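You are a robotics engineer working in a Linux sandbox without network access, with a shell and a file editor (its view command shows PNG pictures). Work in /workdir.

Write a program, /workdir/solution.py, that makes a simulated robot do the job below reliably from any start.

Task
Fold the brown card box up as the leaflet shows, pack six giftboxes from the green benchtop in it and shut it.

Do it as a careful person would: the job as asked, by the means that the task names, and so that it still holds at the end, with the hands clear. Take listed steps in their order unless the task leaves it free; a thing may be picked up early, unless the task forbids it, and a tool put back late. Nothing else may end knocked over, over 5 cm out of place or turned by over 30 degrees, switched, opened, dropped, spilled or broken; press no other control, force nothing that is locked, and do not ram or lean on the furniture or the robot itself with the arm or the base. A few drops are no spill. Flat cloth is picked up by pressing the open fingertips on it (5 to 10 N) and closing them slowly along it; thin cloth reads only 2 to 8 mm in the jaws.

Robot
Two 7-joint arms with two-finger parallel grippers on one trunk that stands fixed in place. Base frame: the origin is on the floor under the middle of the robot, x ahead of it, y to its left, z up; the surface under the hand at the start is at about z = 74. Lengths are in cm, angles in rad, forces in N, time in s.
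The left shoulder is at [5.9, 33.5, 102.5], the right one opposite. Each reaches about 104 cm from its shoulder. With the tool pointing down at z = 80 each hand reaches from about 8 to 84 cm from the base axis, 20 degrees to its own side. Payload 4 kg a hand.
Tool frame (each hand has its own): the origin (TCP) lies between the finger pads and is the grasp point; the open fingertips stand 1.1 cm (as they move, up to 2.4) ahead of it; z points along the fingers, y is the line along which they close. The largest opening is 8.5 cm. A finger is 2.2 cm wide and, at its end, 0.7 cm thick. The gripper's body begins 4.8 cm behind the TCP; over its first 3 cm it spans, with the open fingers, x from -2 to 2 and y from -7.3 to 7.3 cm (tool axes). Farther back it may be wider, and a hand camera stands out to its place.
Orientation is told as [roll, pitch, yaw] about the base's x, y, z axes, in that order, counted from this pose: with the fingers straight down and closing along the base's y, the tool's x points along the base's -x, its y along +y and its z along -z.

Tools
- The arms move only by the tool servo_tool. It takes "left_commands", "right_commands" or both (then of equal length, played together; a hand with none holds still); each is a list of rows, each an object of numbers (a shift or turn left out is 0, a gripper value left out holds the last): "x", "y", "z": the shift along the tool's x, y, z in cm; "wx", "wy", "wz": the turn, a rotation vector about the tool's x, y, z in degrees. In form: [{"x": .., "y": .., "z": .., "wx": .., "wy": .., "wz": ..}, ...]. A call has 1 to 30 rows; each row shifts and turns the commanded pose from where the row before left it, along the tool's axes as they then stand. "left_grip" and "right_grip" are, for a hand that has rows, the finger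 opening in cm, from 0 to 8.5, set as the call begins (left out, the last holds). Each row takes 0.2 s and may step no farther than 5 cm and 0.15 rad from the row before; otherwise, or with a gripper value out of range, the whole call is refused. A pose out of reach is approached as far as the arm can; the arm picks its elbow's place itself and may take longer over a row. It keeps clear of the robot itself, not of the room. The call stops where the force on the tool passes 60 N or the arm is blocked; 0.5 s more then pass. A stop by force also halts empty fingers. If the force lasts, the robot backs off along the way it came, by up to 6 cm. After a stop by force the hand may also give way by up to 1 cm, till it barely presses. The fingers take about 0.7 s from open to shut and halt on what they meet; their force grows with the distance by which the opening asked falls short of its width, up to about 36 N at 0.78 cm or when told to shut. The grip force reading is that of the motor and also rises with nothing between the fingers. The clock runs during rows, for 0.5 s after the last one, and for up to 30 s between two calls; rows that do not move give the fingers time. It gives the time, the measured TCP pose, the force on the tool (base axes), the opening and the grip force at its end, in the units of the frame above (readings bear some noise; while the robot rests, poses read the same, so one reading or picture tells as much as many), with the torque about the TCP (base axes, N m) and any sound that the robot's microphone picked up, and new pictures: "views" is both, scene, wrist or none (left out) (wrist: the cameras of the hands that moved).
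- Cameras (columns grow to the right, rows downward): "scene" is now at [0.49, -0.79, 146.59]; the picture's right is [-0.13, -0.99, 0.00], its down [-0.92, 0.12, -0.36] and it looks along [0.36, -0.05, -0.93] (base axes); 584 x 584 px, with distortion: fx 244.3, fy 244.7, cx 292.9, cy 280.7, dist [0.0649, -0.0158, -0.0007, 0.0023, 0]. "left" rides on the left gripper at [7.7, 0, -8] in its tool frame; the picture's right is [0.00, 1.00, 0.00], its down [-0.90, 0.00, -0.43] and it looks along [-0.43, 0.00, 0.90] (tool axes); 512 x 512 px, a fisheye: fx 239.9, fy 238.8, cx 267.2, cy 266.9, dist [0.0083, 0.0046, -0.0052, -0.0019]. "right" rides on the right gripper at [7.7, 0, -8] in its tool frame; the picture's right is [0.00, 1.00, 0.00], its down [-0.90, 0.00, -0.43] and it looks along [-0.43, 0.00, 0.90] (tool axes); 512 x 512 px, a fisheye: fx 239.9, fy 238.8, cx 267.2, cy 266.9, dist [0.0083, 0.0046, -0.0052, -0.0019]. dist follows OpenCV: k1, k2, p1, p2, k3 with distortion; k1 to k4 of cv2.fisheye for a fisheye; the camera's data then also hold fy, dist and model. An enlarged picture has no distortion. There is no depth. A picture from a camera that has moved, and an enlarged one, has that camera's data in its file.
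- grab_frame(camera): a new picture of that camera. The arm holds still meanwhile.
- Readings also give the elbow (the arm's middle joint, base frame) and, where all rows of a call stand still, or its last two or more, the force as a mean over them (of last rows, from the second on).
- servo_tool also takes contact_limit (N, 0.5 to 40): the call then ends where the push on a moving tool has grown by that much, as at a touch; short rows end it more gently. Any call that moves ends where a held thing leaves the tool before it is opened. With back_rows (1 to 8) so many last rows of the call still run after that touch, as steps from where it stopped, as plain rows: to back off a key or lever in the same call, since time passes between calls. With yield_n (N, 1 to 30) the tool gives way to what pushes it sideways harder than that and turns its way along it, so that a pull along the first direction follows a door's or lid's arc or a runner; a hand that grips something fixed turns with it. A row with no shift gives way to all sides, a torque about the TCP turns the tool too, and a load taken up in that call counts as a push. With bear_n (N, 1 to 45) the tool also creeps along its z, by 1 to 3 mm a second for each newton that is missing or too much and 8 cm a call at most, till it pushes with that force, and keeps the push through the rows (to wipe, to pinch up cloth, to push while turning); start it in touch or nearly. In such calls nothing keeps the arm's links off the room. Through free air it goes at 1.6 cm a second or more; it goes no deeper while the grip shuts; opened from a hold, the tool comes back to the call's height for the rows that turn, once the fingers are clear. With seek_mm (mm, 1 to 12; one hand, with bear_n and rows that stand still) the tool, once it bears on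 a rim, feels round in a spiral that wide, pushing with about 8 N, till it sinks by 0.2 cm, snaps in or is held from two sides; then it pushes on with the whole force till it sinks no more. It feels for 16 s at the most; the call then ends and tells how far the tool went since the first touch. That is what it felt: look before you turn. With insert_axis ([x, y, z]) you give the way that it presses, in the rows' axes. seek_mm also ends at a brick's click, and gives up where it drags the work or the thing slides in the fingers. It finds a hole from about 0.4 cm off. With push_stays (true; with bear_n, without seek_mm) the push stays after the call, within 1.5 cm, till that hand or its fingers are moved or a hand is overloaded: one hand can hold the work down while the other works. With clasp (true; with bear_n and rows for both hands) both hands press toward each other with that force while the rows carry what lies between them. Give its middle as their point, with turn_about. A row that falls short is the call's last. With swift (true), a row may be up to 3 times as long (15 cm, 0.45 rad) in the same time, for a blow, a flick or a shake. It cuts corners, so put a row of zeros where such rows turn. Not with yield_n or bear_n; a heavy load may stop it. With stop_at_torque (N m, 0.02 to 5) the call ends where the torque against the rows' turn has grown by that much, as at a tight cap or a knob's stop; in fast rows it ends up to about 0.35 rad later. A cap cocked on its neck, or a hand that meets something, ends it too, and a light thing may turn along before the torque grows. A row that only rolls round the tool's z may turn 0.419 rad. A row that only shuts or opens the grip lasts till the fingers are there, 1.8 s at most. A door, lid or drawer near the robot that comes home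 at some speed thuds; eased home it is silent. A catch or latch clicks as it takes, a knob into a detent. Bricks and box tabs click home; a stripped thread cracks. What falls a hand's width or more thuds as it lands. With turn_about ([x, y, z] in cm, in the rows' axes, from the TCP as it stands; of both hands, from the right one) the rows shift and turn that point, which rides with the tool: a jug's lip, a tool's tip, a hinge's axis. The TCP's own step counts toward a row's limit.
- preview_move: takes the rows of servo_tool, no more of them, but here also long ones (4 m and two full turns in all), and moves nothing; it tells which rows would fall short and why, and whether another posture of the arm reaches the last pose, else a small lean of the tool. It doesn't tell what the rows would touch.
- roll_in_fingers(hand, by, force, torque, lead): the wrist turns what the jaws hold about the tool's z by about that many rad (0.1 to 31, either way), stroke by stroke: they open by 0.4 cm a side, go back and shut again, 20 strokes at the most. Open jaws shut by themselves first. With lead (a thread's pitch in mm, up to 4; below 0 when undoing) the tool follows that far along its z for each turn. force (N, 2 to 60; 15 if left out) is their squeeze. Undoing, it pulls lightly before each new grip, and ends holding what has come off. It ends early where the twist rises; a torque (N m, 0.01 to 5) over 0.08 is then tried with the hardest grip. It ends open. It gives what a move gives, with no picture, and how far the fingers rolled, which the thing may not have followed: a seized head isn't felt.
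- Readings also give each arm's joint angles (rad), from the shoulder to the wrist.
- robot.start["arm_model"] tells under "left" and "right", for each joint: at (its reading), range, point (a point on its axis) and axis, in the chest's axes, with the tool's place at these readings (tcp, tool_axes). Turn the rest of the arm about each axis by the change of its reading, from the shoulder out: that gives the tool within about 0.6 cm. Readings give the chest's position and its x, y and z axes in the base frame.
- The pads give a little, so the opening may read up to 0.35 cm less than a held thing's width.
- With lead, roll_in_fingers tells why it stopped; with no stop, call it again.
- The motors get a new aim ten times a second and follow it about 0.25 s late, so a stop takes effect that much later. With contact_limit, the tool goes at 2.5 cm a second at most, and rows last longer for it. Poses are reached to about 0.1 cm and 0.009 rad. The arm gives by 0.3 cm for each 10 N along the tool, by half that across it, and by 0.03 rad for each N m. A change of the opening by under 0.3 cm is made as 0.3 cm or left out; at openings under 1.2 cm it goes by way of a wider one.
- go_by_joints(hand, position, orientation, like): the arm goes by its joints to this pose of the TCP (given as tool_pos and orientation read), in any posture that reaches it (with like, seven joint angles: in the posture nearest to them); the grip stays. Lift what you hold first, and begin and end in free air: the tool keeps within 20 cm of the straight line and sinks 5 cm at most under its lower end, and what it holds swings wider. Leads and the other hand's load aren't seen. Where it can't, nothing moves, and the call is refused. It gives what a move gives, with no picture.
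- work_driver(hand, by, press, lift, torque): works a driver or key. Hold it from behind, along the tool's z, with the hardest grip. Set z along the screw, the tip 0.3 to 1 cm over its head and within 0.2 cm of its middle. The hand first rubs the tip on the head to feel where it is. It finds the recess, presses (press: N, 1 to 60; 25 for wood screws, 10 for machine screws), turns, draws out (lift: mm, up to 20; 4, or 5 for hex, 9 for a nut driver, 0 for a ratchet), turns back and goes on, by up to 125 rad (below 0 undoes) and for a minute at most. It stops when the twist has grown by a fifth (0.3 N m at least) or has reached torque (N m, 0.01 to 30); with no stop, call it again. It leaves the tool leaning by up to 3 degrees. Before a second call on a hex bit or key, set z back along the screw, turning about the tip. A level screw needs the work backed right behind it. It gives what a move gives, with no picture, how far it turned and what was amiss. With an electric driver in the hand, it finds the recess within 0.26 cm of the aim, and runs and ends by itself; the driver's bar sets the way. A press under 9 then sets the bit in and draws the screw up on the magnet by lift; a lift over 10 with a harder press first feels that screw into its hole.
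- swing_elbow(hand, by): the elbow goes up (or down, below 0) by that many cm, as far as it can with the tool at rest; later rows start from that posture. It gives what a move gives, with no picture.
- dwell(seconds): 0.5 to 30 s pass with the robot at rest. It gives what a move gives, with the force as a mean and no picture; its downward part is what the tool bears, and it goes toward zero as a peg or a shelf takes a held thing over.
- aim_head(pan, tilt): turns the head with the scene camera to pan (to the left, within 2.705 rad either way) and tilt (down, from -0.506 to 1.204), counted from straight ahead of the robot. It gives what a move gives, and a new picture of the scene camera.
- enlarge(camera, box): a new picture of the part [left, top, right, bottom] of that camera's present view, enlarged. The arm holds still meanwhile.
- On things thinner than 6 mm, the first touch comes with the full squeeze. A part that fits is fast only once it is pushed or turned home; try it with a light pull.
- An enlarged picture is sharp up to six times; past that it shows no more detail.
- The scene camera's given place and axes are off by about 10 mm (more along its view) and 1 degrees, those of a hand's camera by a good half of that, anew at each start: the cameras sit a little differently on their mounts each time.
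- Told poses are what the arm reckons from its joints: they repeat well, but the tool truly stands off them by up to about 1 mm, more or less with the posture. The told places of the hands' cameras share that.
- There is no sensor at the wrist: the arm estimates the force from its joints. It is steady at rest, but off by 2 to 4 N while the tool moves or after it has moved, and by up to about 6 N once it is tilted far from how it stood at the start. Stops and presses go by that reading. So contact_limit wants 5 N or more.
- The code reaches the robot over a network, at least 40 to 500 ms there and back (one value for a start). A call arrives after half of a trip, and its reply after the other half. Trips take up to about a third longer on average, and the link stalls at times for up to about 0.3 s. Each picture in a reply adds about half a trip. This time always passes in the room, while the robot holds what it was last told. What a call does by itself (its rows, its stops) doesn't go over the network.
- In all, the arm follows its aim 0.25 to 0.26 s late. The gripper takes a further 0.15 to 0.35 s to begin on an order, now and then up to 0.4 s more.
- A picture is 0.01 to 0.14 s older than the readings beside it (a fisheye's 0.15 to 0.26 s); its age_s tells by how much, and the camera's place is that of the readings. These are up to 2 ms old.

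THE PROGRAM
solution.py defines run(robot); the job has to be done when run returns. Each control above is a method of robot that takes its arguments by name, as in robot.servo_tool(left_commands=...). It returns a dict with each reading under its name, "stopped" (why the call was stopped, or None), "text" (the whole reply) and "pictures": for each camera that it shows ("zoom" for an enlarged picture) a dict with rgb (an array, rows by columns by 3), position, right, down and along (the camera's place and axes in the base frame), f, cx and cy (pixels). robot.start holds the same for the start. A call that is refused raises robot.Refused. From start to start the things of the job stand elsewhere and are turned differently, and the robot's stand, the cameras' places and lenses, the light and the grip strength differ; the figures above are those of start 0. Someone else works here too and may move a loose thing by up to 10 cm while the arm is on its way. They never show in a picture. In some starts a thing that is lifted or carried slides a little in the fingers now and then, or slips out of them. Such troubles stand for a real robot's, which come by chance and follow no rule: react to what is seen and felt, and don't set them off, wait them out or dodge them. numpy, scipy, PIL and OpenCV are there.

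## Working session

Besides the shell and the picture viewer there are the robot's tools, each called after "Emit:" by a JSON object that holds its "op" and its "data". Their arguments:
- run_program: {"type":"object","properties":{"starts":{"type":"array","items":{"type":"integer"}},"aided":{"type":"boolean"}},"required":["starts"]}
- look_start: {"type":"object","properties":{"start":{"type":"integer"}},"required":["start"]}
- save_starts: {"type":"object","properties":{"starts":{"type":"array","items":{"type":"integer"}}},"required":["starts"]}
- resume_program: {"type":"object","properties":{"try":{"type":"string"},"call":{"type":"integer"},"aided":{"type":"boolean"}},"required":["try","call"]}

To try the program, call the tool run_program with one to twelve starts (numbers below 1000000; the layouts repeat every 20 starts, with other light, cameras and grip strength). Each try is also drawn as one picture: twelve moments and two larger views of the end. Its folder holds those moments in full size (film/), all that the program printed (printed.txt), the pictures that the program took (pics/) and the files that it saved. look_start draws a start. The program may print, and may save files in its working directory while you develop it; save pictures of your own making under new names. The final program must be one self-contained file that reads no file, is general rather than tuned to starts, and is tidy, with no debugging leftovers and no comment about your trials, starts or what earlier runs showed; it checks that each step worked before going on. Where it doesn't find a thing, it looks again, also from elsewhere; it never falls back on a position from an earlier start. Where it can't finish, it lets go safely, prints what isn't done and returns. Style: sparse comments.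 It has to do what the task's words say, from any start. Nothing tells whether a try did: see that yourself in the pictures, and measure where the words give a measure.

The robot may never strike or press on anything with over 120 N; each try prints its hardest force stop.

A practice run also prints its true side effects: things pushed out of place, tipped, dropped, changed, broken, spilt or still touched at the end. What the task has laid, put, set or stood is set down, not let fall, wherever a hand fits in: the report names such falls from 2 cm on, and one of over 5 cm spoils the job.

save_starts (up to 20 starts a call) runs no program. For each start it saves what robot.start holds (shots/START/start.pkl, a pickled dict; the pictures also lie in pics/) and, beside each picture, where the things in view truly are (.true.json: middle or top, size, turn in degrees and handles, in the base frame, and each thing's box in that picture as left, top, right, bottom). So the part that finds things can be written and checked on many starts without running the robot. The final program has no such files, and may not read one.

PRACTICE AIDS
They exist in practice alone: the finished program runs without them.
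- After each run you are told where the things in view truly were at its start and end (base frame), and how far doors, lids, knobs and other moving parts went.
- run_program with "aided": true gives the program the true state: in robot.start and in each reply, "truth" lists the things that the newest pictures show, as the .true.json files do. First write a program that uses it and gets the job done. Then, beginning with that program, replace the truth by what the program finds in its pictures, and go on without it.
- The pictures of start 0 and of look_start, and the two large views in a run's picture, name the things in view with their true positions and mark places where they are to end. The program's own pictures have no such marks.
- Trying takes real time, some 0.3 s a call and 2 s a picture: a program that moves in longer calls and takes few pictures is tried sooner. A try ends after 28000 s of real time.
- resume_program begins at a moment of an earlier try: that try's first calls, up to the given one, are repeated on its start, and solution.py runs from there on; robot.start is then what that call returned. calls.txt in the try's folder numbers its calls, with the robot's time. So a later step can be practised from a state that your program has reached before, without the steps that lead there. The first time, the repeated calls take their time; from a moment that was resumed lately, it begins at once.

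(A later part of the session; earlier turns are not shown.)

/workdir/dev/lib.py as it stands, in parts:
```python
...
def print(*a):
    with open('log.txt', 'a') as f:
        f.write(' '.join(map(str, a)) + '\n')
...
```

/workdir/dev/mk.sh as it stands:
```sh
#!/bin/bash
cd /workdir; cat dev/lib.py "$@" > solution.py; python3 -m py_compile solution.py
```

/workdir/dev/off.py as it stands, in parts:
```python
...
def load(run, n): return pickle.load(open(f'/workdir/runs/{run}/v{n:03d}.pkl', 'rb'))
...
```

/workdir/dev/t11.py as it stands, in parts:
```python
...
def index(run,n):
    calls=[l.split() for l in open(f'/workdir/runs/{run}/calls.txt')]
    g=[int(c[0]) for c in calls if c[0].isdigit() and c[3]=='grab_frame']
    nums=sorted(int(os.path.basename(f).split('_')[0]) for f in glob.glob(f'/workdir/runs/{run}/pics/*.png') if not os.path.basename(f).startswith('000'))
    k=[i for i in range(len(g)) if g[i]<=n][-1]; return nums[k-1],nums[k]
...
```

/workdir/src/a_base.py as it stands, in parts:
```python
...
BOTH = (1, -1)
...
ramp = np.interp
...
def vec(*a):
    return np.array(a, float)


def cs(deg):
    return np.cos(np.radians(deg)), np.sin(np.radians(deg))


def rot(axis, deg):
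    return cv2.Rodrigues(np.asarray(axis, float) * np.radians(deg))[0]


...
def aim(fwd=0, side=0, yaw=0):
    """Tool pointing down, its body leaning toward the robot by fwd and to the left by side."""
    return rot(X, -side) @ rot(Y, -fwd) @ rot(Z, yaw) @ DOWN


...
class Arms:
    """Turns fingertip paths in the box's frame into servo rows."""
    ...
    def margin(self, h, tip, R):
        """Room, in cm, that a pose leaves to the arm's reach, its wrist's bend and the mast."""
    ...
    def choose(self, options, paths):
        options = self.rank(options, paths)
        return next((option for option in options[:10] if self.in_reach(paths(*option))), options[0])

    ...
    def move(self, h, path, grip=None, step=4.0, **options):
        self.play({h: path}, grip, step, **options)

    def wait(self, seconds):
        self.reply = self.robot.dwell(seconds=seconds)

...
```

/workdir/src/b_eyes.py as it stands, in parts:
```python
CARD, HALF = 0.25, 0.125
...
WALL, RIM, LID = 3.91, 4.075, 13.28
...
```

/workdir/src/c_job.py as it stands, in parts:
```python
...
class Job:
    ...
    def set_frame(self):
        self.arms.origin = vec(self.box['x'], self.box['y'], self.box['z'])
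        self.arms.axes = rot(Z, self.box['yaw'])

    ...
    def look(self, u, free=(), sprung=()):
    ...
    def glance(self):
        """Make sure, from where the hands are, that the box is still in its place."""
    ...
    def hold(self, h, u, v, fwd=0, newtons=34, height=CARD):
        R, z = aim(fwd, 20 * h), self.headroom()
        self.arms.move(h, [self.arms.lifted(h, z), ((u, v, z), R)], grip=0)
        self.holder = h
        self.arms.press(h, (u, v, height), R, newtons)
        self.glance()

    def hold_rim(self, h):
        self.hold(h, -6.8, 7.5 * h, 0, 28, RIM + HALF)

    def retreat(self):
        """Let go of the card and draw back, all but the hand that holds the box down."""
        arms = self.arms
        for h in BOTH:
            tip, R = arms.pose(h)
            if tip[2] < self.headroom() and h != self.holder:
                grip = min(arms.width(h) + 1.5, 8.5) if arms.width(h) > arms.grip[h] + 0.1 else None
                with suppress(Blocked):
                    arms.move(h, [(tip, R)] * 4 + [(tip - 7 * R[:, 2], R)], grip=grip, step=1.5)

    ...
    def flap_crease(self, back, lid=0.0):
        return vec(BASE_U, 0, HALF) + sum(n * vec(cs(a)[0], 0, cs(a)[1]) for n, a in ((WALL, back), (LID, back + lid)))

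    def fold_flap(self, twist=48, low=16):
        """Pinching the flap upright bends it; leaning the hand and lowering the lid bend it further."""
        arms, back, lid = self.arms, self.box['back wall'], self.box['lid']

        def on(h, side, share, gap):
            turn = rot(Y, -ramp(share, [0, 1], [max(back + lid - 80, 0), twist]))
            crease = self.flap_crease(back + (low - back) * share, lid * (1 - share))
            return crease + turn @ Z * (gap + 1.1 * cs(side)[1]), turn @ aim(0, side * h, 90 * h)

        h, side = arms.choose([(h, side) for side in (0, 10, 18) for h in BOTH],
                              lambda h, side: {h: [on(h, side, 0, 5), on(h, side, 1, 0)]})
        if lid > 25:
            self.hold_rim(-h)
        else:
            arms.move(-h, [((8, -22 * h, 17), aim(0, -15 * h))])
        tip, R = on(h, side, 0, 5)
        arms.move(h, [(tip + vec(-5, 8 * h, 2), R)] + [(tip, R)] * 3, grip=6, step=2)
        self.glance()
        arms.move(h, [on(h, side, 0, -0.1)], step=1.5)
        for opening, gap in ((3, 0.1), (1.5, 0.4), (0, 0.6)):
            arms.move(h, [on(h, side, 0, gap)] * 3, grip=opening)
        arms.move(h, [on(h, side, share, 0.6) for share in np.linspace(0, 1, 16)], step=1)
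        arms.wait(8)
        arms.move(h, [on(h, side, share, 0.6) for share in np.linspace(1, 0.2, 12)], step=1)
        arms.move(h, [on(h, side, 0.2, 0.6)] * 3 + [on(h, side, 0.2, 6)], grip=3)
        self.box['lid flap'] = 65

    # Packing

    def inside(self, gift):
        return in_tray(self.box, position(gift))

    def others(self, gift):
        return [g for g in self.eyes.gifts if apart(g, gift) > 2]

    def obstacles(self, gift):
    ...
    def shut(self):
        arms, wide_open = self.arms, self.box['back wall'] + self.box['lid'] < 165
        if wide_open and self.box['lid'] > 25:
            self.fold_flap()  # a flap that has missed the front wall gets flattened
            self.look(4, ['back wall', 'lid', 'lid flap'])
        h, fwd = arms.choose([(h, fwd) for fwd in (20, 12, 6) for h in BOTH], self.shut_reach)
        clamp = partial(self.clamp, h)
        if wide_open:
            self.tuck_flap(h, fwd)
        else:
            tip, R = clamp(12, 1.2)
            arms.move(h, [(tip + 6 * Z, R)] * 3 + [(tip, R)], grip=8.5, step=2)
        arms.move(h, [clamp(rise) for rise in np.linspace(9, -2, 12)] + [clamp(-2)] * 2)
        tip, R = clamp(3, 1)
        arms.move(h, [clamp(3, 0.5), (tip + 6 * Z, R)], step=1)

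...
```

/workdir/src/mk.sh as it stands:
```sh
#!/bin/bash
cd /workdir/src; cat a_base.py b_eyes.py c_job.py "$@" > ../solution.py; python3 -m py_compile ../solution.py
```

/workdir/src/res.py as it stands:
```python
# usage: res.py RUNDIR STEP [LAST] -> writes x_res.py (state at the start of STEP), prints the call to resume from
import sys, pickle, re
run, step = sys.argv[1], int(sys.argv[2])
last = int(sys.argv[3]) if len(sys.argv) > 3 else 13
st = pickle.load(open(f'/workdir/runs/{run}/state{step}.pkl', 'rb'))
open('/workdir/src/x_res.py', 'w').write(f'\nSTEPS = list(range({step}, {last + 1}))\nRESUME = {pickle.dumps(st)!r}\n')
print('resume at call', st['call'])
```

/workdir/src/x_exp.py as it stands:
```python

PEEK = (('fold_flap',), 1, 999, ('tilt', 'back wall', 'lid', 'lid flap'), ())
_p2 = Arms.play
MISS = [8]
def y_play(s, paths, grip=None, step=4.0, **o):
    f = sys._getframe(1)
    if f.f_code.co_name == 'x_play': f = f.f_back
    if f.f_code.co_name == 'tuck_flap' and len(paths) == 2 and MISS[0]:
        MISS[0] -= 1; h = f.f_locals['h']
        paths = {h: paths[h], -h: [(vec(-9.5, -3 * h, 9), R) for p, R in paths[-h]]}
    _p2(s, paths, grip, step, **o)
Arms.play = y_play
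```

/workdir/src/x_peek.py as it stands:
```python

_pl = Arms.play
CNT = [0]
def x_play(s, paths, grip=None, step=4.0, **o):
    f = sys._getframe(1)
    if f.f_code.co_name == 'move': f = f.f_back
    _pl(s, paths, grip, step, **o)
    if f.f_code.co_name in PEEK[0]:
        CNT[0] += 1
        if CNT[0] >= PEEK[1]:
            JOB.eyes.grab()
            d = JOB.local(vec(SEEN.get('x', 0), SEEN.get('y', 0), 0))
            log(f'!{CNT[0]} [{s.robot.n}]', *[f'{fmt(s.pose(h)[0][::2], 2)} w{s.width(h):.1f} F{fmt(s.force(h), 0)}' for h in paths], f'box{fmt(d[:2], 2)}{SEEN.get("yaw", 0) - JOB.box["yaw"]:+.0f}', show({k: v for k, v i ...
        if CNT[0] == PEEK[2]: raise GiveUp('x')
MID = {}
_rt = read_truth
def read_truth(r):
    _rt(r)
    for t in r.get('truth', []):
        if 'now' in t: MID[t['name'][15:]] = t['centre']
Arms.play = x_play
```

```bash
cd /workdir; python3 - <<'E'
p='src/c_job.py'; s=open(p).read()
s=s.replace('''        self.hold(h, -6.8, 7.5 * h, 0, 28, RIM + HALF)
''','''        v, fwd = self.arms.choose([(v * h, fwd) for fwd in (0, -8, -14) for v in (7.5, 5)],
                                  lambda v, fwd: {h: [((-6.8, v, RIM), aim(fwd, 20 * h))]})
        self.hold(h, -6.8, v, fwd, 28, RIM + HALF)
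''')
open(p,'w').write(s)
E
src/mk.sh dbg.py x_res.py x_exp.py x_peek.py
```

```text
(no output)
```

Emit:
{"op": "resume_program", "data": {"try": "062_start39", "call": 356, "aided": true}}

```text
start 39: the program ran to its end; ended at 933 s after 188 calls; force stops 3, the hardest at 79 N; side effects: none; picture: runs/069_start39/film.png
truly, at the start (base frame, cm): brown card box middle [35.1, -9.0, 74.1], turned -103.0 degrees; giftbox middle [24.9, 11.6, 74.8], turned -61.0 degrees; brown card box inside top [35.2, -9.1, 74.3], turned -103.0 degrees; giftbox middle [40.9, -28.8, 74.8], turned -102.0 degrees; giftbox middle [33.0, 11.1, 74.8], turned -58.0 degrees; giftbox middle [34.2, -36.1, 74.8], turned -103.0 degrees; giftbox middle [43.6, 10.9, 74.8], turned -55.0 degrees; giftbox middle [26.5, -27.2, 74.8], turned -48.0 degrees; brown card box left back ear middle [46.5, 0.8, 74.1], turned to 0.0 degrees (shut 90.0, open 0.0); brown card box left side middle [37.7, 2.8, 74.1], turned to 0.0 degrees (shut 90.0, open 0.0); yellow earring card middle [48.5, -53.4, 77.5], turned -90.0 degrees; brown card box right lid wing middle [50.2, -23.9, 74.1], turned to 0.0 degrees (shut 90.0, open 0.0); brown card box left lid wing middle [55.0, -2.1, 74.1], turned to 0.0 degrees (shut 90.0, open 0.0); yellow earring card middle [42.7, -53.4, 77.5], turned -90.0 degrees; brown card box right back ear middle [41.2, -22.8, 74.1], turned to 0.0 degrees (shut 90.0, open 0.0); brown card box back wall middle [44.0, -11.0, 74.1], turned to -0.0 degrees (shut 90.0, open 0.0)
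truly, at the end (base frame, cm): brown card box middle [32.0, -9.1, 74.1], turned -117.0 degrees; giftbox middle [34.5, -10.2, 75.1], turned -116.0 degrees; brown card box inside top [32.2, -9.2, 74.3], turned -117.0 degrees; giftbox middle [29.6, -7.9, 75.1], turned -117.0 degrees; giftbox middle [29.6, -14.8, 75.1], turned -34.0 degrees; giftbox middle [25.9, -12.6, 75.1], turned -124.0 degrees; giftbox middle [35.5, -3.0, 75.1], turned -105.0 degrees; giftbox middle [31.3, -2.3, 75.1], turned -105.0 degrees; brown card box right lid wing middle [38.7, -23.4, 82.7], turned to 89.6 degrees (shut 90.0, open 0.0); brown card box left lid wing middle [47.6, -6.1, 82.7], turned to 89.6 degrees (shut 90.0, open 0.0); brown card box left side middle [36.6, -0.1, 76.1], turned to 92.0 degrees (shut 90.0, open 0.0); brown card box right side middle [27.5, -18.1, 76.1], turned to 92.0 degrees (shut 90.0, open 0.0); brown card box right back ear middle [34.6, -19.2, 76.0], turned to 88.4 degrees (shut 90.0, open 0.0); brown card box left back ear middle [41.7, -5.2, 76.0], turned to 88.1 degrees (shut 90.0, open 0.0); brown card box lid flap middle [46.1, -16.3, 89.0], turned to 61.0 degrees (shut 90.0, open 0.0); brown card box lid middle [44.2, -15.3, 81.9], turned to 36.5 degrees (shut 90.0, open 0.0)
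truly, parts that move: brown card box left back ear turns from 90 (shut) to 0 (open) degrees: 0 at the start, 0 to 90 on the way, 88.1 at the end; brown card box left side turns from 90 (shut) to 0 (open) degrees: 0 at the start, 0 to 92 on the way, 92 at the end; brown card box right lid wing turns from 90 (shut) to 0 (open) degrees: 0 at the start, 0 to 94.9 on the way, 89.6 at the end; brown card box left lid wing turns from 90 (shut) to 0 (open) degrees: 0 at the start, 0 to 94 on the way, 89.6 at the end; brown card box right back ear turns from 90 (shut) to 0 (open) degrees: 0 at the start, 0 to 88.4 on the way, 88.4 at the end; brown card box back wall turns from 90 (shut) to 0 (open) degrees: -0 at the start, -0 to 90.6 on the way, 9.5 at the end; brown card box lid flap turns from 90 (shut) to 0 (open) degrees: 48.7 at the start, 10.5 to 119.2 on the way, 61 at the end; brown card box right side turns from 90 (shut) to 0 (open) degrees: 89.9 at the start, 89.5 to 92 on the way, 92 at the end
```

```bash
cd /workdir; cat $(ls -d runs/* | tail -1)/log.txt | cut -c1-190
```

```text
-- step 13 at call 356
   shut (-1.0 20.0) room 6.6 rank 0 
 [360] glance sh0.98 err(-0.1 -0.1)+0.2   
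 [385] look sh0.97 MOVED(-0.0 -1.6)-12 err(-0.2 -0.1)+0.3 back wall=56 lid=58(55) | S:90/90 EB:88/88 B:?/55/36 W:93/94 
 [388] look sh0.96 err(-0.2 -0.2)+0.3 back wall=48 lid=54(50) | S:90/90 EB:88/88 B:?/50/36 W:93/94 
!  hold_rim (-5.0 -14.0) room -0.2 rank 0 
 [397] glance sh0.96 err(-0.1 -0.2)+0.3   
!1 [400] (5.18 20.80) w6.0 F(-1 0 -0) box(0.06 0.16)-0 B:?/50/36
 [402] glance sh0.89 err(-0.1 -0.2)+0.3   
!2 [405] (7.06 16.07) w6.0 F(-1 1 -1) box(0.08 0.16)-0 B:?/50/36
!3 [408] (7.02 16.29) w3.0 F(0 1 -1) box(0.08 0.16)-0 B:?/50/36
!4 [411] (6.91 16.55) w1.5 F(0 2 -2) box(0.08 0.16)-0 B:?/49/36
!5 [414] (6.84 16.80) w0.3 F(1 2 -0) box(0.08 0.16)-0 B:?/52/10
!6 [418] (23.09 5.40) w0.3 F(-5 -1 -0) box(0.08 0.16)-0 B:?/18/117
!7 [422] (11.04 16.61) w0.3 F(-0 1 -0) box(0.08 0.16)-0 B:?/44/32
!8 [425] (8.56 21.48) w3.0 F(-2 1 -1) box(0.08 0.16)-0 B:21/40/56
![428] look sh0.98 err(-0.2 -0.1)+0.6 back wall=18 lid=43(40) lid flap=17(56) | S:90/90 EB:88/88 B:?/40/56 W:93/94 
   shut (-1.0 20.0) room 7.3 rank 0 
 [432] glance sh0.97 err(-0.2 -0.1)+0.5   
!  [436] y_play:1449 stopped in row 30 (right hand): the force on the tool passed its limit at 70 N (the readings are from after the stop); the commanded pose is now the measured one
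!RETREAT ['tuck_flap:1213', 'x_play:1457', 'y_play:1449'] stopped in row 30 (right hand): the force on the tool passed
 [440] look sh0.98 MOVED(-0.8 0.1)-1 err(-0.1 -0.1)+0.5 back wall=18 lid=40(39) | S:90/90 EB:88/88 B:?/39/59 W:91/93 
   fold_flap (-1.0 0.0) room 10.8 rank 0 
 [449] glance sh0.97 err(-0.1 -0.1)+0.4   
!9 [452] (17.87 17.62) w6.0 F(-3 -3 2) box(0.09 0.12)-0 B:?/39/59
 [454] glance sh0.94 err(-0.1 -0.1)+0.3   
!10 [457] (17.83 12.63) w6.0 F(1 -1 3) box(0.05 0.09)-0 B:?/39/59
!11 [460] (17.87 12.71) w3.0 F(-1 -3 2) box(0.05 0.09)-0 B:?/39/59
!12 [463] (17.88 13.09) w1.5 F(-1 -1 1) box(0.05 0.09)-0 B:?/37/59
!13 [466] (17.93 13.39) w0.3 F(1 -0 4) box(0.05 0.09)-0 B:?/48/32
!14 [469] (23.07 5.21) w0.3 F(-5 -2 3) box(0.14 0.13)-0 B:?/16/119
!15 [473] (19.41 12.12) w0.3 F(2 -3 3) box(0.09 -0.01)-0 B:?/40/50
!16 [476] (18.49 17.35) w3.0 F(-0 -1 2) box(0.09 -0.01)-0 B:?/36/56
![479] look sh0.98 err(-0.2 -0.0)+0.2 back wall=10 lid=37(36) lid flap=38(56) | S:90/90 EF:90/? EB:88/88 B:?/36/56 W:91/93 
   shut (-1.0 20.0) room 6.4 rank 0 
 [483] glance sh0.97 err(-0.2 -0.0)+0.2   
!  [487] y_play:1449 stopped in row 30 (right hand): the force on the tool passed its limit at 71 N (the readings are from after the stop); the commanded pose is now the measured one
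!RETREAT ['tuck_flap:1213', 'x_play:1457', 'y_play:1449'] stopped in row 30 (right hand): the force on the tool passed
 [491] look sh0.98 MOVED(-0.6 0.1)-0 err(-0.2 -0.1)+0.7 back wall=18 lid=38(36) | S:90/90 EB:88/88 B:?/36/62 W:89/90 
   fold_flap (-1.0 0.0) room 10.7 rank 0 
 [500] glance sh0.97 err(-0.1 -0.2)+0.6   
!17 [503] (18.28 17.38) w6.1 F(-1 -2 0) box(0.11 0.15)-1 B:?/36/62
 [505] glance sh0.97 err(-0.1 -0.0)+0.5   
!18 [508] (18.28 12.24) w6.1 F(0 -0 2) box(0.13 -0.05)-0 B:?/36/62
!19 [511] (18.27 12.46) w3.0 F(-2 1 1) box(0.13 -0.05)-0 B:?/36/62
!20 [514] (18.23 12.76) w1.5 F(-1 -2 2) box(0.13 -0.05)-0 B:?/34/62
!21 [517] (18.44 13.03) w0.3 F(0 -1 5) box(0.13 -0.05)-0 B:?/48/35
!22 [520] (22.99 5.36) w0.3 F(-2 0 1) box(0.09 0.04)+1 B:?/16/119
!23 [524] (19.72 11.84) w0.3 F(2 -2 3) box(0.04 -0.09)-0 B:?/41/52
!24 [527] (18.66 17.10) w3.0 F(-1 -2 -1) box(0.04 -0.09)-0 B:?/36/57
![530] look sh0.98 err(-0.2 -0.1)+0.4 back wall=11 lid=35(36) lid flap=47(57) | S:90/90 EF:90/? EB:88/88 B:?/36/57 W:89/90 
   shut (-1.0 20.0) room 5.8 rank 0 
 [534] glance sh0.97 err(-0.2 -0.1)+0.4   
!  [539] y_play:1449 stopped in row 3 (right hand): the force on the tool passed its limit at 79 N (the readings are from after the stop); the commanded pose is now the measured one
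!RETREAT ['tuck_flap:1213', 'x_play:1457', 'y_play:1449'] stopped in row 3 (right hand): the force on the tool passed 
 [543] look sh0.98 err(-0.1 -0.1)+0.3 back wall=26 lid=38(36) | S:92/92 EB:88/88 B:?/36/61 W:90/90 
!CRASH ['ensure:1294'] GiveUp(Blocked('stopped in row 3 (right hand): the force on the tool passed its limit at 79 N (the readings are from after the stop); the commanded pose is now the mea
```

```bash
cd /workdir; python3 - <<'E'
p='src/c_job.py'; s=open(p).read()
a=s.index("    def fold_flap("); b=s.index("    # Packing")
s=s[:a]+'''    def fold_flap(self):
        """Pinching the flap upright bends it; leaning the hand and lowering the lid bend it further."""
        arms, back, lid = self.arms, self.box['back wall'], self.box['lid']
        packed = lid > 25  # the tray must then stay level, and the back wall fairly upright

        def pinch(h, side, low, twist, share, gap):
            turn = rot(Y, -ramp(share, [0, 1], [max(back + lid - 70, 0), twist]))
            crease = self.flap_crease(back + (low - back) * share, lid * (1 - share))
            return crease + turn @ Z * (gap + 1.1 * cs(side)[1]), turn @ aim(0, side * h, 90 * h)

        ends = ((46, 72), (42, 60), (38, 50)) if packed else ((16, 48),)
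        h, *way = arms.choose([(h, side, *end) for end in ends for side in (0, 10, 18) for h in BOTH],
                              lambda h, *way: {h: [pinch(h, *way, 0, 5), pinch(h, *way, 1, 0)]})
        on = partial(pinch, h, *way)
        if packed:
            self.hold_rim(-h)
        else:
            arms.move(-h, [((8, -22 * h, 17), aim(0, -15 * h))])
        tip, R = on(0, 5)
        arms.move(h, [(tip + vec(-5, 8 * h, 2), R)] + [(tip, R)] * 3, grip=6, step=2)
        self.glance()
        arms.move(h, [on(0, -0.1)], step=1.5)
        for opening, gap in ((3, 0.1), (1.5, 0.4), (0, 0.6)):
            arms.move(h, [on(0, gap)] * 3, grip=opening)
        arms.move(h, [on(share, 0.6) for share in np.linspace(0, 1, 16)], step=1)
        arms.wait(8)
        rest = 0.45 if packed else 0.2
        arms.move(h, [on(share, 0.6) for share in np.linspace(1, rest, 12)], step=1)
        arms.move(h, [on(rest, 0.6)] * 3 + [on(rest, 6)], grip=3)
        self.box['lid flap'] = 65

'''+s[b:]
s=s.replace("self.look(4, ['back wall', 'lid', 'lid flap'])","self.look(4, ['back wall', 'lid'])")
open(p,'w').write(s)
E
python3 src/res.py 062_start3 13; sed -i "s/PEEK = (('fold_flap',), 1, 999/PEEK = (('fold_flap', 'tuck_flap'), 22, 40/" src/x_exp.py; src/mk.sh dbg.py x_res.py x_exp.py x_peek.py
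```

```text
resume at call 365
```

Emit:
{"op": "resume_program", "data": {"try": "062_start3", "call": 365, "aided": true}}

```text
start 3: the program ran to its end; ended at 874 s after 110 calls; force stops 0; side effects: order box back is still touched; order box lid is still touched; order box flap is still touched; picture: runs/070_start3/film.png
truly, at the start (base frame, cm): brown card box middle [51.9, -7.4, 74.1], turned -101.0 degrees; giftbox middle [49.1, 14.9, 74.8], turned -68.0 degrees; brown card box inside top [52.1, -7.4, 74.3], turned -101.0 degrees; giftbox middle [68.2, 7.6, 74.8], turned -95.0 degrees; giftbox middle [38.8, 15.4, 74.8], turned -97.0 degrees; giftbox middle [61.5, -26.5, 74.8], turned -87.0 degrees; giftbox middle [46.7, -25.7, 74.8], turned -110.0 degrees; giftbox middle [57.7, -32.7, 74.8], turned -94.0 degrees; brown card box left side middle [54.1, 4.5, 74.1], turned to 0.0 degrees (shut 90.0, open 0.0); brown card box left front ear middle [45.0, 6.2, 74.1], turned to 0.0 degrees (shut 90.0, open 0.0); brown card box left back ear middle [63.0, 2.9, 74.1], turned to 0.0 degrees (shut 90.0, open 0.0); brown card box front wall middle [42.9, -5.7, 74.1], turned to -0.0 degrees (shut 90.0, open 0.0); brown card box wall top middle [40.7, -5.3, 74.1], turned to -0.0 degrees (shut 90.0, open 0.0); brown card box back wall middle [60.9, -9.0, 74.1], turned to -0.0 degrees (shut 90.0, open 0.0); brown card box left lid wing middle [71.6, 0.3, 74.1], turned to 0.0 degrees (shut 90.0, open 0.0); brown card box inner wall middle [38.5, -4.9, 74.1], turned to 0.0 degrees (shut 90.0, open 0.0)
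truly, at the end (base frame, cm): brown card box middle [48.2, -8.8, 74.1], turned -111.0 degrees; giftbox middle [45.5, -8.0, 75.1], turned -112.0 degrees; giftbox middle [43.6, -13.5, 75.1], turned -110.0 degrees; giftbox middle [47.6, -2.5, 75.1], turned -111.0 degrees; brown card box lid middle [49.2, -9.2, 79.9], turned to 78.8 degrees (shut 90.0, open 0.0); brown card box lid flap middle [42.4, -6.5, 80.6], turned to 68.0 degrees (shut 90.0, open 0.0); brown card box back wall middle [55.0, -11.4, 76.1], turned to 84.7 degrees (shut 90.0, open 0.0); brown card box wall top middle [41.8, -6.3, 78.0], turned to 92.1 degrees (shut 90.0, open 0.0); brown card box left back ear middle [57.4, -3.9, 76.1], turned to 89.1 degrees (shut 90.0, open 0.0); brown card box front wall middle [41.5, -6.1, 76.1], turned to 89.2 degrees (shut 90.0, open 0.0); brown card box inner wall middle [42.1, -6.4, 76.1], turned to 86.8 degrees (shut 90.0, open 0.0); brown card box left lid wing middle [52.1, 0.0, 78.6], turned to 92.2 degrees (shut 90.0, open 0.0); brown card box left side middle [51.9, 0.7, 76.1], turned to 90.0 degrees (shut 90.0, open 0.0); brown card box right side middle [44.5, -18.2, 76.1], turned to 90.1 degrees (shut 90.0, open 0.0); leaflet middle [92.5, 2.0, 87.3], turned -90.0 degrees; green earring card middle [51.9, -48.4, 77.5], turned -90.0 degrees
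truly, parts that move: brown card box left side turns from 90 (shut) to 0 (open) degrees: 0 at the start, 0 to 150.2 on the way, 90 at the end; brown card box left front ear turns from 90 (shut) to 0 (open) degrees: 0 at the start, -44 to 153.5 on the way, 89.5 at the end; brown card box left back ear turns from 90 (shut) to 0 (open) degrees: 0 at the start, -44 to 150.5 on the way, 89.1 at the end; brown card box front wall turns from 90 (shut) to 0 (open) degrees: -0 at the start, -0 to 90.7 on the way, 89.2 at the end; brown card box wall top turns from 90 (shut) to 0 (open) degrees: -0 at the start, -0 to 98.3 on the way, 92.1 at the end; brown card box back wall turns from 90 (shut) to 0 (open) degrees: -0 at the start, -0.6 to 90.6 on the way, 84.7 at the end; brown card box left lid wing turns from 90 (shut) to 0 (open) degrees: 0 at the start, 0 to 160.6 on the way, 92.2 at the end; brown card box inner wall turns from 90 (shut) to 0 (open) degrees: 0 at the start, 0 to 106.3 on the way, 86.8 at the end
```

```bash
cd /workdir; cat $(ls -d runs/* | tail -1)/log.txt | cut -c1-150
```

```text
-- step 13 at call 365
   shut (-1.0 20.0) room 5.2 rank 0 
 [369] glance sh0.98 err(0.0 -0.2)+0.3   
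 [394] look sh0.93 MOVED(-0.1 -1.6)-14 err(-0.2 -0.1)-0.2 back wall=55(59) lid=57(55) | S:90/90 EB:?/88 B:59/55/37 W:95/94 
 [397] look sh0.95 err(-0.2 -0.2)-0.1 back wall=47 lid=54(50) | S:90/90 EB:87/88 B:?/50/37 W:95/94 
 [406] glance sh0.91 err(0.0 -0.2)-0.1   
 [409] glance sh0.93 err(0.1 -0.3)-0.1   
!22 [412] (7.17 15.97) w6.0 F(-2 0 2) box(-0.06 0.29)+0 B:?/50/37
!23 [415] (7.03 16.16) w3.0 F(-1 -1 2) box(-0.06 0.29)+0 B:?/50/37
!24 [418] (6.88 16.42) w1.5 F(-1 -0 1) box(-0.06 0.29)+0 B:?/49/37
!25 [421] (6.77 16.56) w0.3 F(-1 0 3) box(-0.06 0.29)+0 B:?/53/20
!26 [424] (18.41 12.66) w0.3 F(-3 -1 2) box(-0.06 0.29)+0 B:?/24/110
!27 [428] (12.44 16.23) w0.3 F(-1 0 2) box(-0.10 0.38)+0 B:?/36/62
!28 [431] (8.24 19.86) w3.0 F(-1 -0 2) box(-0.10 0.38)+0 B:?/37/62
 [434] look sh0.98 err(-0.0 -0.1)+0.3 back wall=40 lid=38(38) | S:90/90 EB:87/88 B:?/38/62 W:95/94 
   shut (-1.0 20.0) room 9.2 rank 0 
!29 [438] (-7.80 7.04) w0.0 F(-2 -1 1) box(0.01 0.10)-0 
 [440] glance sh0.97 err(-0.1 -0.1)+0.4   
!30 [443] (-7.79 4.78) w0.0 F(-1 0 2) box(0.06 0.11)-0 
!31 [446] (-7.80 3.92) w0.0 F(-4 2 16) box(0.06 0.11)-0 
!32 [449] (15.77 13.55) w0.0 F(1 -0 0) box(0.06 0.11)-0 B:?/38/62
!33 [453] (-1.78 9.53) w0.0 F(2 1 1) box(0.06 0.11)-0 B:?/71/62
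!34 [456] (-3.64 12.07) w0.0 F(-2 -1 -0) box(0.06 0.11)-0 B:?/71/62
!35 [459] (-5.33 8.89) w0.0 F(-2 -0 2) box(0.06 0.11)-0 B:?/76/62
!36 [462] (6.52 11.13) w0.0 F(3 -2 0) box(0.06 0.11)-0 B:84/76/62
!37 [465] (4.76 5.13) w8.5 F(3 -2 -0) box(0.06 0.11)-0 B:84/76/62
!38 [468] (3.49 5.02) w8.5 F(2 -0 1) box(-0.29 0.19)+1 B:86/77/62
!39 [471] (-8.62 6.78) w0.0 F(-2 -2 2) box(-0.29 0.19)+1 B:86/77/62
!40 [474] (-8.06 6.05) w0.0 F(-4 -3 1) (3.50 4.97) w8.5 F(3 -1 -0) box(-0.16 0.13)+1 B:85/79/68
!CRASH ['ensure:1289', 'shut:1249', 'tuck_flap:1235', 'x_play:1468'] GiveUp('x')
```

```bash
cd /workdir; python3 src/res.py 062_start39 13; src/mk.sh dbg.py x_res.py x_exp.py
```

```text
resume at call 356
```

Emit:
{"op": "resume_program", "data": {"try": "062_start39", "call": 356, "aided": true}}

```text
start 39: the program ran to its end; ended at 800 s after 84 calls; force stops 0; side effects: none; picture: runs/071_start39/film.png
truly, at the start (base frame, cm): brown card box middle [35.1, -9.0, 74.1], turned -103.0 degrees; giftbox middle [24.9, 11.6, 74.8], turned -61.0 degrees; brown card box inside top [35.2, -9.1, 74.3], turned -103.0 degrees; giftbox middle [40.9, -28.8, 74.8], turned -102.0 degrees; giftbox middle [33.0, 11.1, 74.8], turned -58.0 degrees; giftbox middle [34.2, -36.1, 74.8], turned -103.0 degrees; giftbox middle [43.6, 10.9, 74.8], turned -55.0 degrees; giftbox middle [26.5, -27.2, 74.8], turned -48.0 degrees; brown card box left back ear middle [46.5, 0.8, 74.1], turned to 0.0 degrees (shut 90.0, open 0.0); brown card box left side middle [37.7, 2.8, 74.1], turned to 0.0 degrees (shut 90.0, open 0.0); yellow earring card middle [48.5, -53.4, 77.5], turned -90.0 degrees; brown card box right lid wing middle [50.2, -23.9, 74.1], turned to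 0.0 degrees (shut 90.0, open 0.0); brown card box left lid wing middle [55.0, -2.1, 74.1], turned to 0.0 degrees (shut 90.0, open 0.0); yellow earring card middle [42.7, -53.4, 77.5], turned -90.0 degrees; brown card box right back ear middle [41.2, -22.8, 74.1], turned to 0.0 degrees (shut 90.0, open 0.0); brown card box back wall middle [44.0, -11.0, 74.1], turned to -0.0 degrees (shut 90.0, open 0.0)
truly, at the end (base frame, cm): brown card box middle [33.5, -10.1, 74.1], turned -113.0 degrees; giftbox middle [36.0, -11.0, 75.1], turned -112.0 degrees; brown card box inside top [33.7, -10.1, 74.3], turned -113.0 degrees; giftbox middle [31.0, -9.0, 75.1], turned -114.0 degrees; giftbox middle [34.0, -16.6, 75.1], turned -23.0 degrees; giftbox middle [28.8, -14.6, 75.1], turned -112.0 degrees; giftbox middle [38.8, -5.8, 75.1], turned -112.0 degrees; giftbox middle [33.5, -3.7, 75.1], turned -113.0 degrees; brown card box left lid wing middle [43.4, -3.9, 83.7], turned to 93.3 degrees (shut 90.0, open 0.0); brown card box right lid wing middle [35.9, -21.5, 83.7], turned to 94.3 degrees (shut 90.0, open 0.0); brown card box lid flap middle [38.7, -12.3, 91.3], turned to 32.8 degrees (shut 90.0, open 0.0); brown card box lid middle [41.0, -13.3, 83.7], turned to 50.4 degrees (shut 90.0, open 0.0); brown card box left side middle [37.5, -0.7, 76.1], turned to 89.7 degrees (shut 90.0, open 0.0); brown card box left back ear middle [43.0, -5.5, 76.1], turned to 88.0 degrees (shut 90.0, open 0.0); brown card box right side middle [29.5, -19.4, 76.1], turned to 89.8 degrees (shut 90.0, open 0.0); brown card box right back ear middle [36.7, -20.1, 76.1], turned to 88.1 degrees (shut 90.0, open 0.0)
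truly, parts that move: brown card box left back ear turns from 90 (shut) to 0 (open) degrees: 0 at the start, 0 to 90 on the way, 88 at the end; brown card box left side turns from 90 (shut) to 0 (open) degrees: 0 at the start, 0 to 89.7 on the way, 89.7 at the end; brown card box right lid wing turns from 90 (shut) to 0 (open) degrees: 0 at the start, 0 to 94.9 on the way, 94.3 at the end; brown card box left lid wing turns from 90 (shut) to 0 (open) degrees: 0 at the start, 0 to 94 on the way, 93.3 at the end; brown card box right back ear turns from 90 (shut) to 0 (open) degrees: 0 at the start, 0 to 88.1 on the way, 88.1 at the end; brown card box back wall turns from 90 (shut) to 0 (open) degrees: -0 at the start, -0 to 90.6 on the way, 77.5 at the end; brown card box lid flap turns from 90 (shut) to 0 (open) degrees: 48.7 at the start, 12.3 to 49.6 on the way, 32.8 at the end; brown card box right side turns from 90 (shut) to 0 (open) degrees: 89.9 at the start, 89.8 to 89.9 on the way, 89.8 at the end
```

```bash
cd /workdir; cat $(ls -d runs/* | tail -1)/log.txt | cut -c1-150; python3 src/res.py 062_start29 13; src/mk.sh dbg.py x_res.py x_exp.py
```

```text
-- step 13 at call 356
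   shut (-1.0 20.0) room 6.6 rank 0 
 [360] glance sh0.98 err(-0.1 -0.1)+0.2   
 [385] look sh0.98 MOVED(0.0 -1.3)-12 err(-0.3 -0.1)-0.1 back wall=58 lid=56(56) | S:90/90 EB:88/88 B:?/56/33 W:93/94 
![388] look sh0.96 err(-0.3 -0.1)-0.0 back wall=47 lid=55(51) | S:90/90 EB:88/88 B:?/51/33 W:93/94 
!  hold_rim (-5.0 -14.0) room -0.1 rank 0 
 [397] glance sh0.95 err(-0.2 -0.1)-0.0   
 [400] glance sh0.83 err(-0.2 -0.2)-0.2   
!  [401] y_play:1453 left hand out of reach, approached as far as the arm can: row 4 (row 4: the arm would meet the other arm; short by 1.3 cm and 0.0
!RETREAT ['shut:1244', 'fold_flap:1030', 'y_play:1453'] a hand fell short
 [405] look sh0.97 err(-0.2 -0.1)+0.6 back wall=51 lid=51(51) | S:90/90 EB:88/88 B:?/51/33 W:93/94 
!  hold_rim (-5.0 -14.0) room -0.1 rank 0 
 [414] glance sh0.97 err(-0.1 -0.1)+0.7   
 [417] glance sh0.84 err(-0.1 -0.2)+0.6   
!  [418] y_play:1453 left hand out of reach, approached as far as the arm can: row 3 (row 3: the arm would meet the other arm; short by 0.5 cm and 0.0
!RETREAT ['shut:1244', 'fold_flap:1030', 'y_play:1453'] a hand fell short
 [422] look sh0.97 err(-0.2 -0.1)+0.2 back wall=51 lid=50(50) | S:90/90 EB:88/88 B:?/50/33 W:93/94 
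!  hold_rim (-5.0 -14.0) room -0.1 rank 0 
 [431] glance sh0.96 err(-0.1 -0.1)+0.2   
 [434] glance sh0.83 err(-0.1 -0.2)+0.2   
!  [435] y_play:1453 left hand out of reach, approached as far as the arm can: row 3 (row 3: the arm would meet the other arm; short by 1.3 cm and 0.0
!RETREAT ['shut:1244', 'fold_flap:1030', 'y_play:1453'] a hand fell short
 [439] look sh0.97 err(-0.2 -0.1)+0.1 back wall=51 lid=50(50) | S:90/90 EB:88/88 B:?/50/33 W:93/94 
!CRASH ['ensure:1298'] GiveUp(Blocked('a hand fell short'))
resume at call 335
```

```bash
cd /workdir; cat > dev/t20.py <<'E'
import pickle
exec(''.join(open(f'/workdir/src/{f}.py').read() for f in ('a_base', 'b_eyes', 'c_job')))
LAYS = pickle.load(open('/workdir/dev/lays.pkl', 'rb'))
j = Job.__new__(Job); a = j.arms = Arms.__new__(Arms); a.shoulder = {h: vec(5.9, 33.5 * h, 102.5) for h in BOTH}
for k, L in (LAYS.items() if isinstance(LAYS, dict) else enumerate(LAYS)):
    if L['x'] > 44: continue
    j.box = {'x': L['x'] - 1, 'y': L['y'], 'yaw': L['yaw'], 'z': 74}; j.set_frame(); back, lid = 50, 50
    def pinch(h, side, low, twist, share, gap):
        turn = rot(Y, -ramp(share, [0, 1], [max(back + lid - 70, 0), twist]))
        crease = j.flap_crease(back + (low - back) * share, lid * (1 - share))
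        return crease + turn @ Z * (gap + 1.1 * cs(side)[1]), turn @ aim(0, side * h, 90 * h)
    o = f"{k} ({L['x']:.0f} {L['y']:.0f} {L['yaw']:.0f})"
    for h in BOTH:
        o += f' | h{h} hold ' + ' '.join(f'{a.margin(-h, (-6.8, -7.5 * h, RIM), aim(f, -20 * h)):.0f}' for f in (0, -8)) + ' pinch'
        for side in (0, 18):
            o += ' ' + '/'.join(f'{min(a.margin(h, *pinch(h, side, *e, s, g)) for s, g in ((0, 5), (1, 0))):.0f}' for e in ((46, 72), (42, 60), (38, 50)))
    print(o)
E
python3 dev/t20.py
```

```text
0 (42 3 -1) | h1 hold 10 14 pinch 14/16/19 8/10/13 | h-1 hold 8 12 pinch 19/20/20 12/13/16
1 (38 -3 16) | h1 hold 8 13 pinch 16/17/17 10/11/13 | h-1 hold 4 7 pinch 10/12/16 6/8/11
5 (39 -1 21) | h1 hold 11 16 pinch 17/18/18 11/11/12 | h-1 hold 4 6 pinch 11/13/17 8/11/13
6 (38 7 -21) | h1 hold 8 9 pinch 6/8/12 4/7/10 | h-1 hold 9 13 pinch 18/18/18 13/13/13
7 (43 9 10) | h1 hold 16 20 pinch 12/14/16 5/7/10 | h-1 hold 4 8 pinch 20/21/20 16/19/21
10 (36 -8 10) | h1 hold 3 7 pinch 14/15/15 12/12/12 | h-1 hold 7 9 pinch 5/7/10 -0/2/6
13 (38 0 6) | h1 hold 6 10 pinch 14/15/15 7/8/11 | h-1 hold 3 7 pinch 13/15/15 6/8/12
16 (38 6 -11) | h1 hold 7 10 pinch 8/10/13 3/6/9 | h-1 hold 6 10 pinch 16/17/17 13/13/14
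17 (38 0 -10) | h1 hold 4 7 pinch 13/15/16 7/9/12 | h-1 hold 8 12 pinch 15/16/16 8/9/11
19 (35 -9 -13) | h1 hold -4 -0 pinch 13/13/13 12/14/16 | h-1 hold 11 15 pinch 8/9/11 -1/0/3
```

```bash
cd /workdir; python3 - <<'E'
p='src/c_job.py'; s=open(p).read()
a=s.index("    def fold_flap("); b=s.index("    # Packing")
s=s[:a]+'''    def fold_flap(self):
        """Pinching the flap upright bends it; leaning the hand and lowering the lid bend it further."""
        arms, back, lid = self.arms, self.box['back wall'], self.box['lid']
        packed = lid > 25  # the tray must then stay level, and the back wall fairly upright
        low, twist, rest = (46, 72, 0.45) if packed else (16, 48, 0.2)

        def pinch(h, side, share, gap):
            turn = rot(Y, -ramp(share, [0, 1], [max(back + lid - 70, 0), twist]))
            crease = self.flap_crease(back + (low - back) * share, lid * (1 - share))
            return crease + turn @ Z * (gap + 1.1 * cs(side)[1]), turn @ aim(0, side * h, 90 * h)

        def paths(h, side):
            return {h: [pinch(h, side, 0, 5), pinch(h, side, 0, 0), pinch(h, side, 1, 0)],
                    -h: [self.on_rim(-h) if packed else ((8, -22 * h, 17), aim(0, -15 * h))]}

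        h, side = arms.choose([(h, side) for side in (0, 10, 18) for h in BOTH], paths)
        on = partial(pinch, h, side)
        if packed:
            self.hold_rim(-h)
        else:
            arms.move(-h, paths(h, side)[-h])
        tip, R = on(0, 5)
        arms.move(h, [(tip + vec(-5, 8 * h, 2), R)] + [(tip, R)] * 3, grip=6, step=2)
        self.glance()
        arms.move(h, [on(0, -0.1)], step=1.5)
        for opening, gap in ((3, 0.1), (1.5, 0.4), (0, 0.6)):
            arms.move(h, [on(0, gap)] * 3, grip=opening)
        arms.move(h, [on(share, 0.6) for share in np.linspace(0, 1, 16)], step=1)
        arms.wait(8)
        arms.move(h, [on(share, 0.6) for share in np.linspace(1, rest, 12)], step=1)
        arms.move(h, [on(rest, 0.6)] * 3 + [on(rest, 6)], grip=3)
        self.box['lid flap'] = 65

'''+s[b:]
a=s.index("    def hold_rim("); b=s.index("    def retreat(")
s=s[:a]+'''    def on_rim(self, h, fwd=0):
        return vec(-6.8, 7.5 * h, RIM + HALF), aim(fwd, 20 * h)

    def hold_rim(self, h):
        fwd, = self.arms.choose([(0,), (-8,), (-15,)], lambda fwd: {h: [self.on_rim(h, fwd)]})
        u, v, height = self.on_rim(h)[0]
        self.hold(h, u, v, fwd, 28, height)

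'''+s[b:]
open(p,'w').write(s)
E
python3 dev/dry.py known 3 | tail -8;  python3 src/res.py 062_start39 13; src/mk.sh dbg.py x_res.py x_exp.py
```

```text
9 (56 6 -4) 13:2.0f tuck_flap:1221
10 (36 -8 10) 6:2.5b lock_front:935
13 (38 0 6) 13:1.7n tuck_flap:1226
14 (54 8 -9) 13:2.7f tuck_flap:1221
17 (38 0 -10) 13:2.9n tuck_flap:1226
19 (35 -9 -13) 7:2.8n swing:871
6 of 20
resume at call 356
```

Emit:
{"op": "resume_program", "data": {"try": "062_start39", "call": 356, "aided": true}}

```text
start 39: the program ran to its end; ended at 838 s after 86 calls; force stops 0; side effects: none; picture: runs/072_start39/film.png
truly, at the start (base frame, cm): brown card box middle [35.1, -9.0, 74.1], turned -103.0 degrees; giftbox middle [24.9, 11.6, 74.8], turned -61.0 degrees; brown card box inside top [35.2, -9.1, 74.3], turned -103.0 degrees; giftbox middle [40.9, -28.8, 74.8], turned -102.0 degrees; giftbox middle [33.0, 11.1, 74.8], turned -58.0 degrees; giftbox middle [34.2, -36.1, 74.8], turned -103.0 degrees; giftbox middle [43.6, 10.9, 74.8], turned -55.0 degrees; giftbox middle [26.5, -27.2, 74.8], turned -48.0 degrees; brown card box left back ear middle [46.5, 0.8, 74.1], turned to 0.0 degrees (shut 90.0, open 0.0); brown card box left side middle [37.7, 2.8, 74.1], turned to 0.0 degrees (shut 90.0, open 0.0); yellow earring card middle [48.5, -53.4, 77.5], turned -90.0 degrees; brown card box right lid wing middle [50.2, -23.9, 74.1], turned to 0.0 degrees (shut 90.0, open 0.0); brown card box left lid wing middle [55.0, -2.1, 74.1], turned to 0.0 degrees (shut 90.0, open 0.0); yellow earring card middle [42.7, -53.4, 77.5], turned -90.0 degrees; brown card box right back ear middle [41.2, -22.8, 74.1], turned to 0.0 degrees (shut 90.0, open 0.0); brown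 card box back wall middle [44.0, -11.0, 74.1], turned to -0.0 degrees (shut 90.0, open 0.0)
truly, at the end (base frame, cm): brown card box inside top [33.7, -9.6, 74.3], turned -113.0 degrees; brown card box right lid wing middle [30.3, -18.6, 76.5], turned to 93.9 degrees (shut 90.0, open 0.0); brown card box right side middle [29.6, -18.9, 76.1], turned to 91.8 degrees (shut 90.0, open 0.0); brown card box left lid wing middle [37.7, -0.9, 76.5], turned to 93.0 degrees (shut 90.0, open 0.0); brown card box left side middle [37.4, -0.2, 76.1], turned to 91.5 degrees (shut 90.0, open 0.0); brown card box lid middle [34.2, -9.8, 77.9], turned to 94.3 degrees (shut 90.0, open 0.0); brown card box back wall middle [40.2, -12.3, 76.1], turned to 86.8 degrees (shut 90.0, open 0.0); brown card box wall top middle [27.2, -6.9, 78.0], turned to 93.9 degrees (shut 90.0, open 0.0); brown card box lid flap middle [27.9, -7.2, 76.2], turned to 85.0 degrees (shut 90.0, open 0.0); brown card box inner wall middle [27.5, -7.1, 76.1], turned to 85.1 degrees (shut 90.0, open 0.0); brown card box front wall middle [26.9, -6.8, 76.1], turned to 89.3 degrees (shut 90.0, open 0.0); green earring card middle [36.9, -53.4, 77.5], turned -90.0 degrees; yellow earring card middle [42.7, -53.4, 77.5], turned -90.0 degrees; yellow earring card middle [48.5, -53.4, 77.5], turned -90.0 degrees; leaflet middle [77.9, -10.0, 87.3], turned -90.0 degrees; red earring card middle [36.9, -60.0, 77.5], turned -90.0 degrees
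truly, parts that move: brown card box left back ear turns from 90 (shut) to 0 (open) degrees: 0 at the start, 0 to 90 on the way, 89.4 at the end; brown card box left side turns from 90 (shut) to 0 (open) degrees: 0 at the start, 0 to 91.5 on the way, 91.5 at the end; brown card box right lid wing turns from 90 (shut) to 0 (open) degrees: 0 at the start, 0 to 94.9 on the way, 93.9 at the end; brown card box left lid wing turns from 90 (shut) to 0 (open) degrees: 0 at the start, 0 to 94 on the way, 93 at the end; brown card box right back ear turns from 90 (shut) to 0 (open) degrees: 0 at the start, 0 to 89.4 on the way, 89.4 at the end; brown card box back wall turns from 90 (shut) to 0 (open) degrees: -0 at the start, -0 to 90.6 on the way, 86.8 at the end; brown card box lid flap turns from 90 (shut) to 0 (open) degrees: 48.7 at the start, 18.1 to 108.2 on the way, 85 at the end; brown card box right side turns from 90 (shut) to 0 (open) degrees: 89.9 at the start, 89.8 to 91.8 on the way, 91.8 at the end
```

```bash
cd /workdir; cat $(ls -d runs/* | tail -1)/log.txt | cut -c1-150
```

```text
-- step 13 at call 356
   shut (-1.0 20.0) room 6.6 rank 0 
 [360] glance sh0.98 err(-0.1 -0.1)+0.2   
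 [385] look sh0.97 MOVED(-0.0 -1.5)-12 err(-0.2 -0.1)+0.5 back wall=56 lid=57(56) | S:90/90 EB:88/88 B:?/56/36 W:93/94 
 [388] look sh0.97 err(-0.3 -0.1)+0.5 back wall=48 lid=53(50) | S:90/90 EB:88/88 B:?/50/36 W:93/94 
   fold_flap (-1.0 0.0) room 8.7 rank 0 
 [397] glance sh0.96 err(-0.1 -0.1)+0.4   
 [400] glance sh0.96 err(-0.1 -0.0)+0.3   
   [410] untwist -1 [0.754, -0.684] > [1.318, 2.311]
 [413] look sh0.98 err(-0.2 -0.0)-0.0 back wall=42 lid=38(38) | S:90/90 EB:88/88 B:?/38/61 W:93/94 
   shut (-1.0 20.0) room 7.1 rank 0 
 [417] glance sh0.97 err(-0.2 -0.1)-0.1   
 [442] look sh0.98 err(-0.2 -0.0)+0.7 back wall=84(87) lid=95(94) | S:92/92 EB:89/89 B:87/94/? W:93/94 
!DONE 442 calls 309s S:92/92 EF:90/90 EB:89/89 F:89/94/85 B:87/94/85 W:93/94
```

```bash
cd /workdir; src/mk.sh dbg.py
```

```text
(no output)
```

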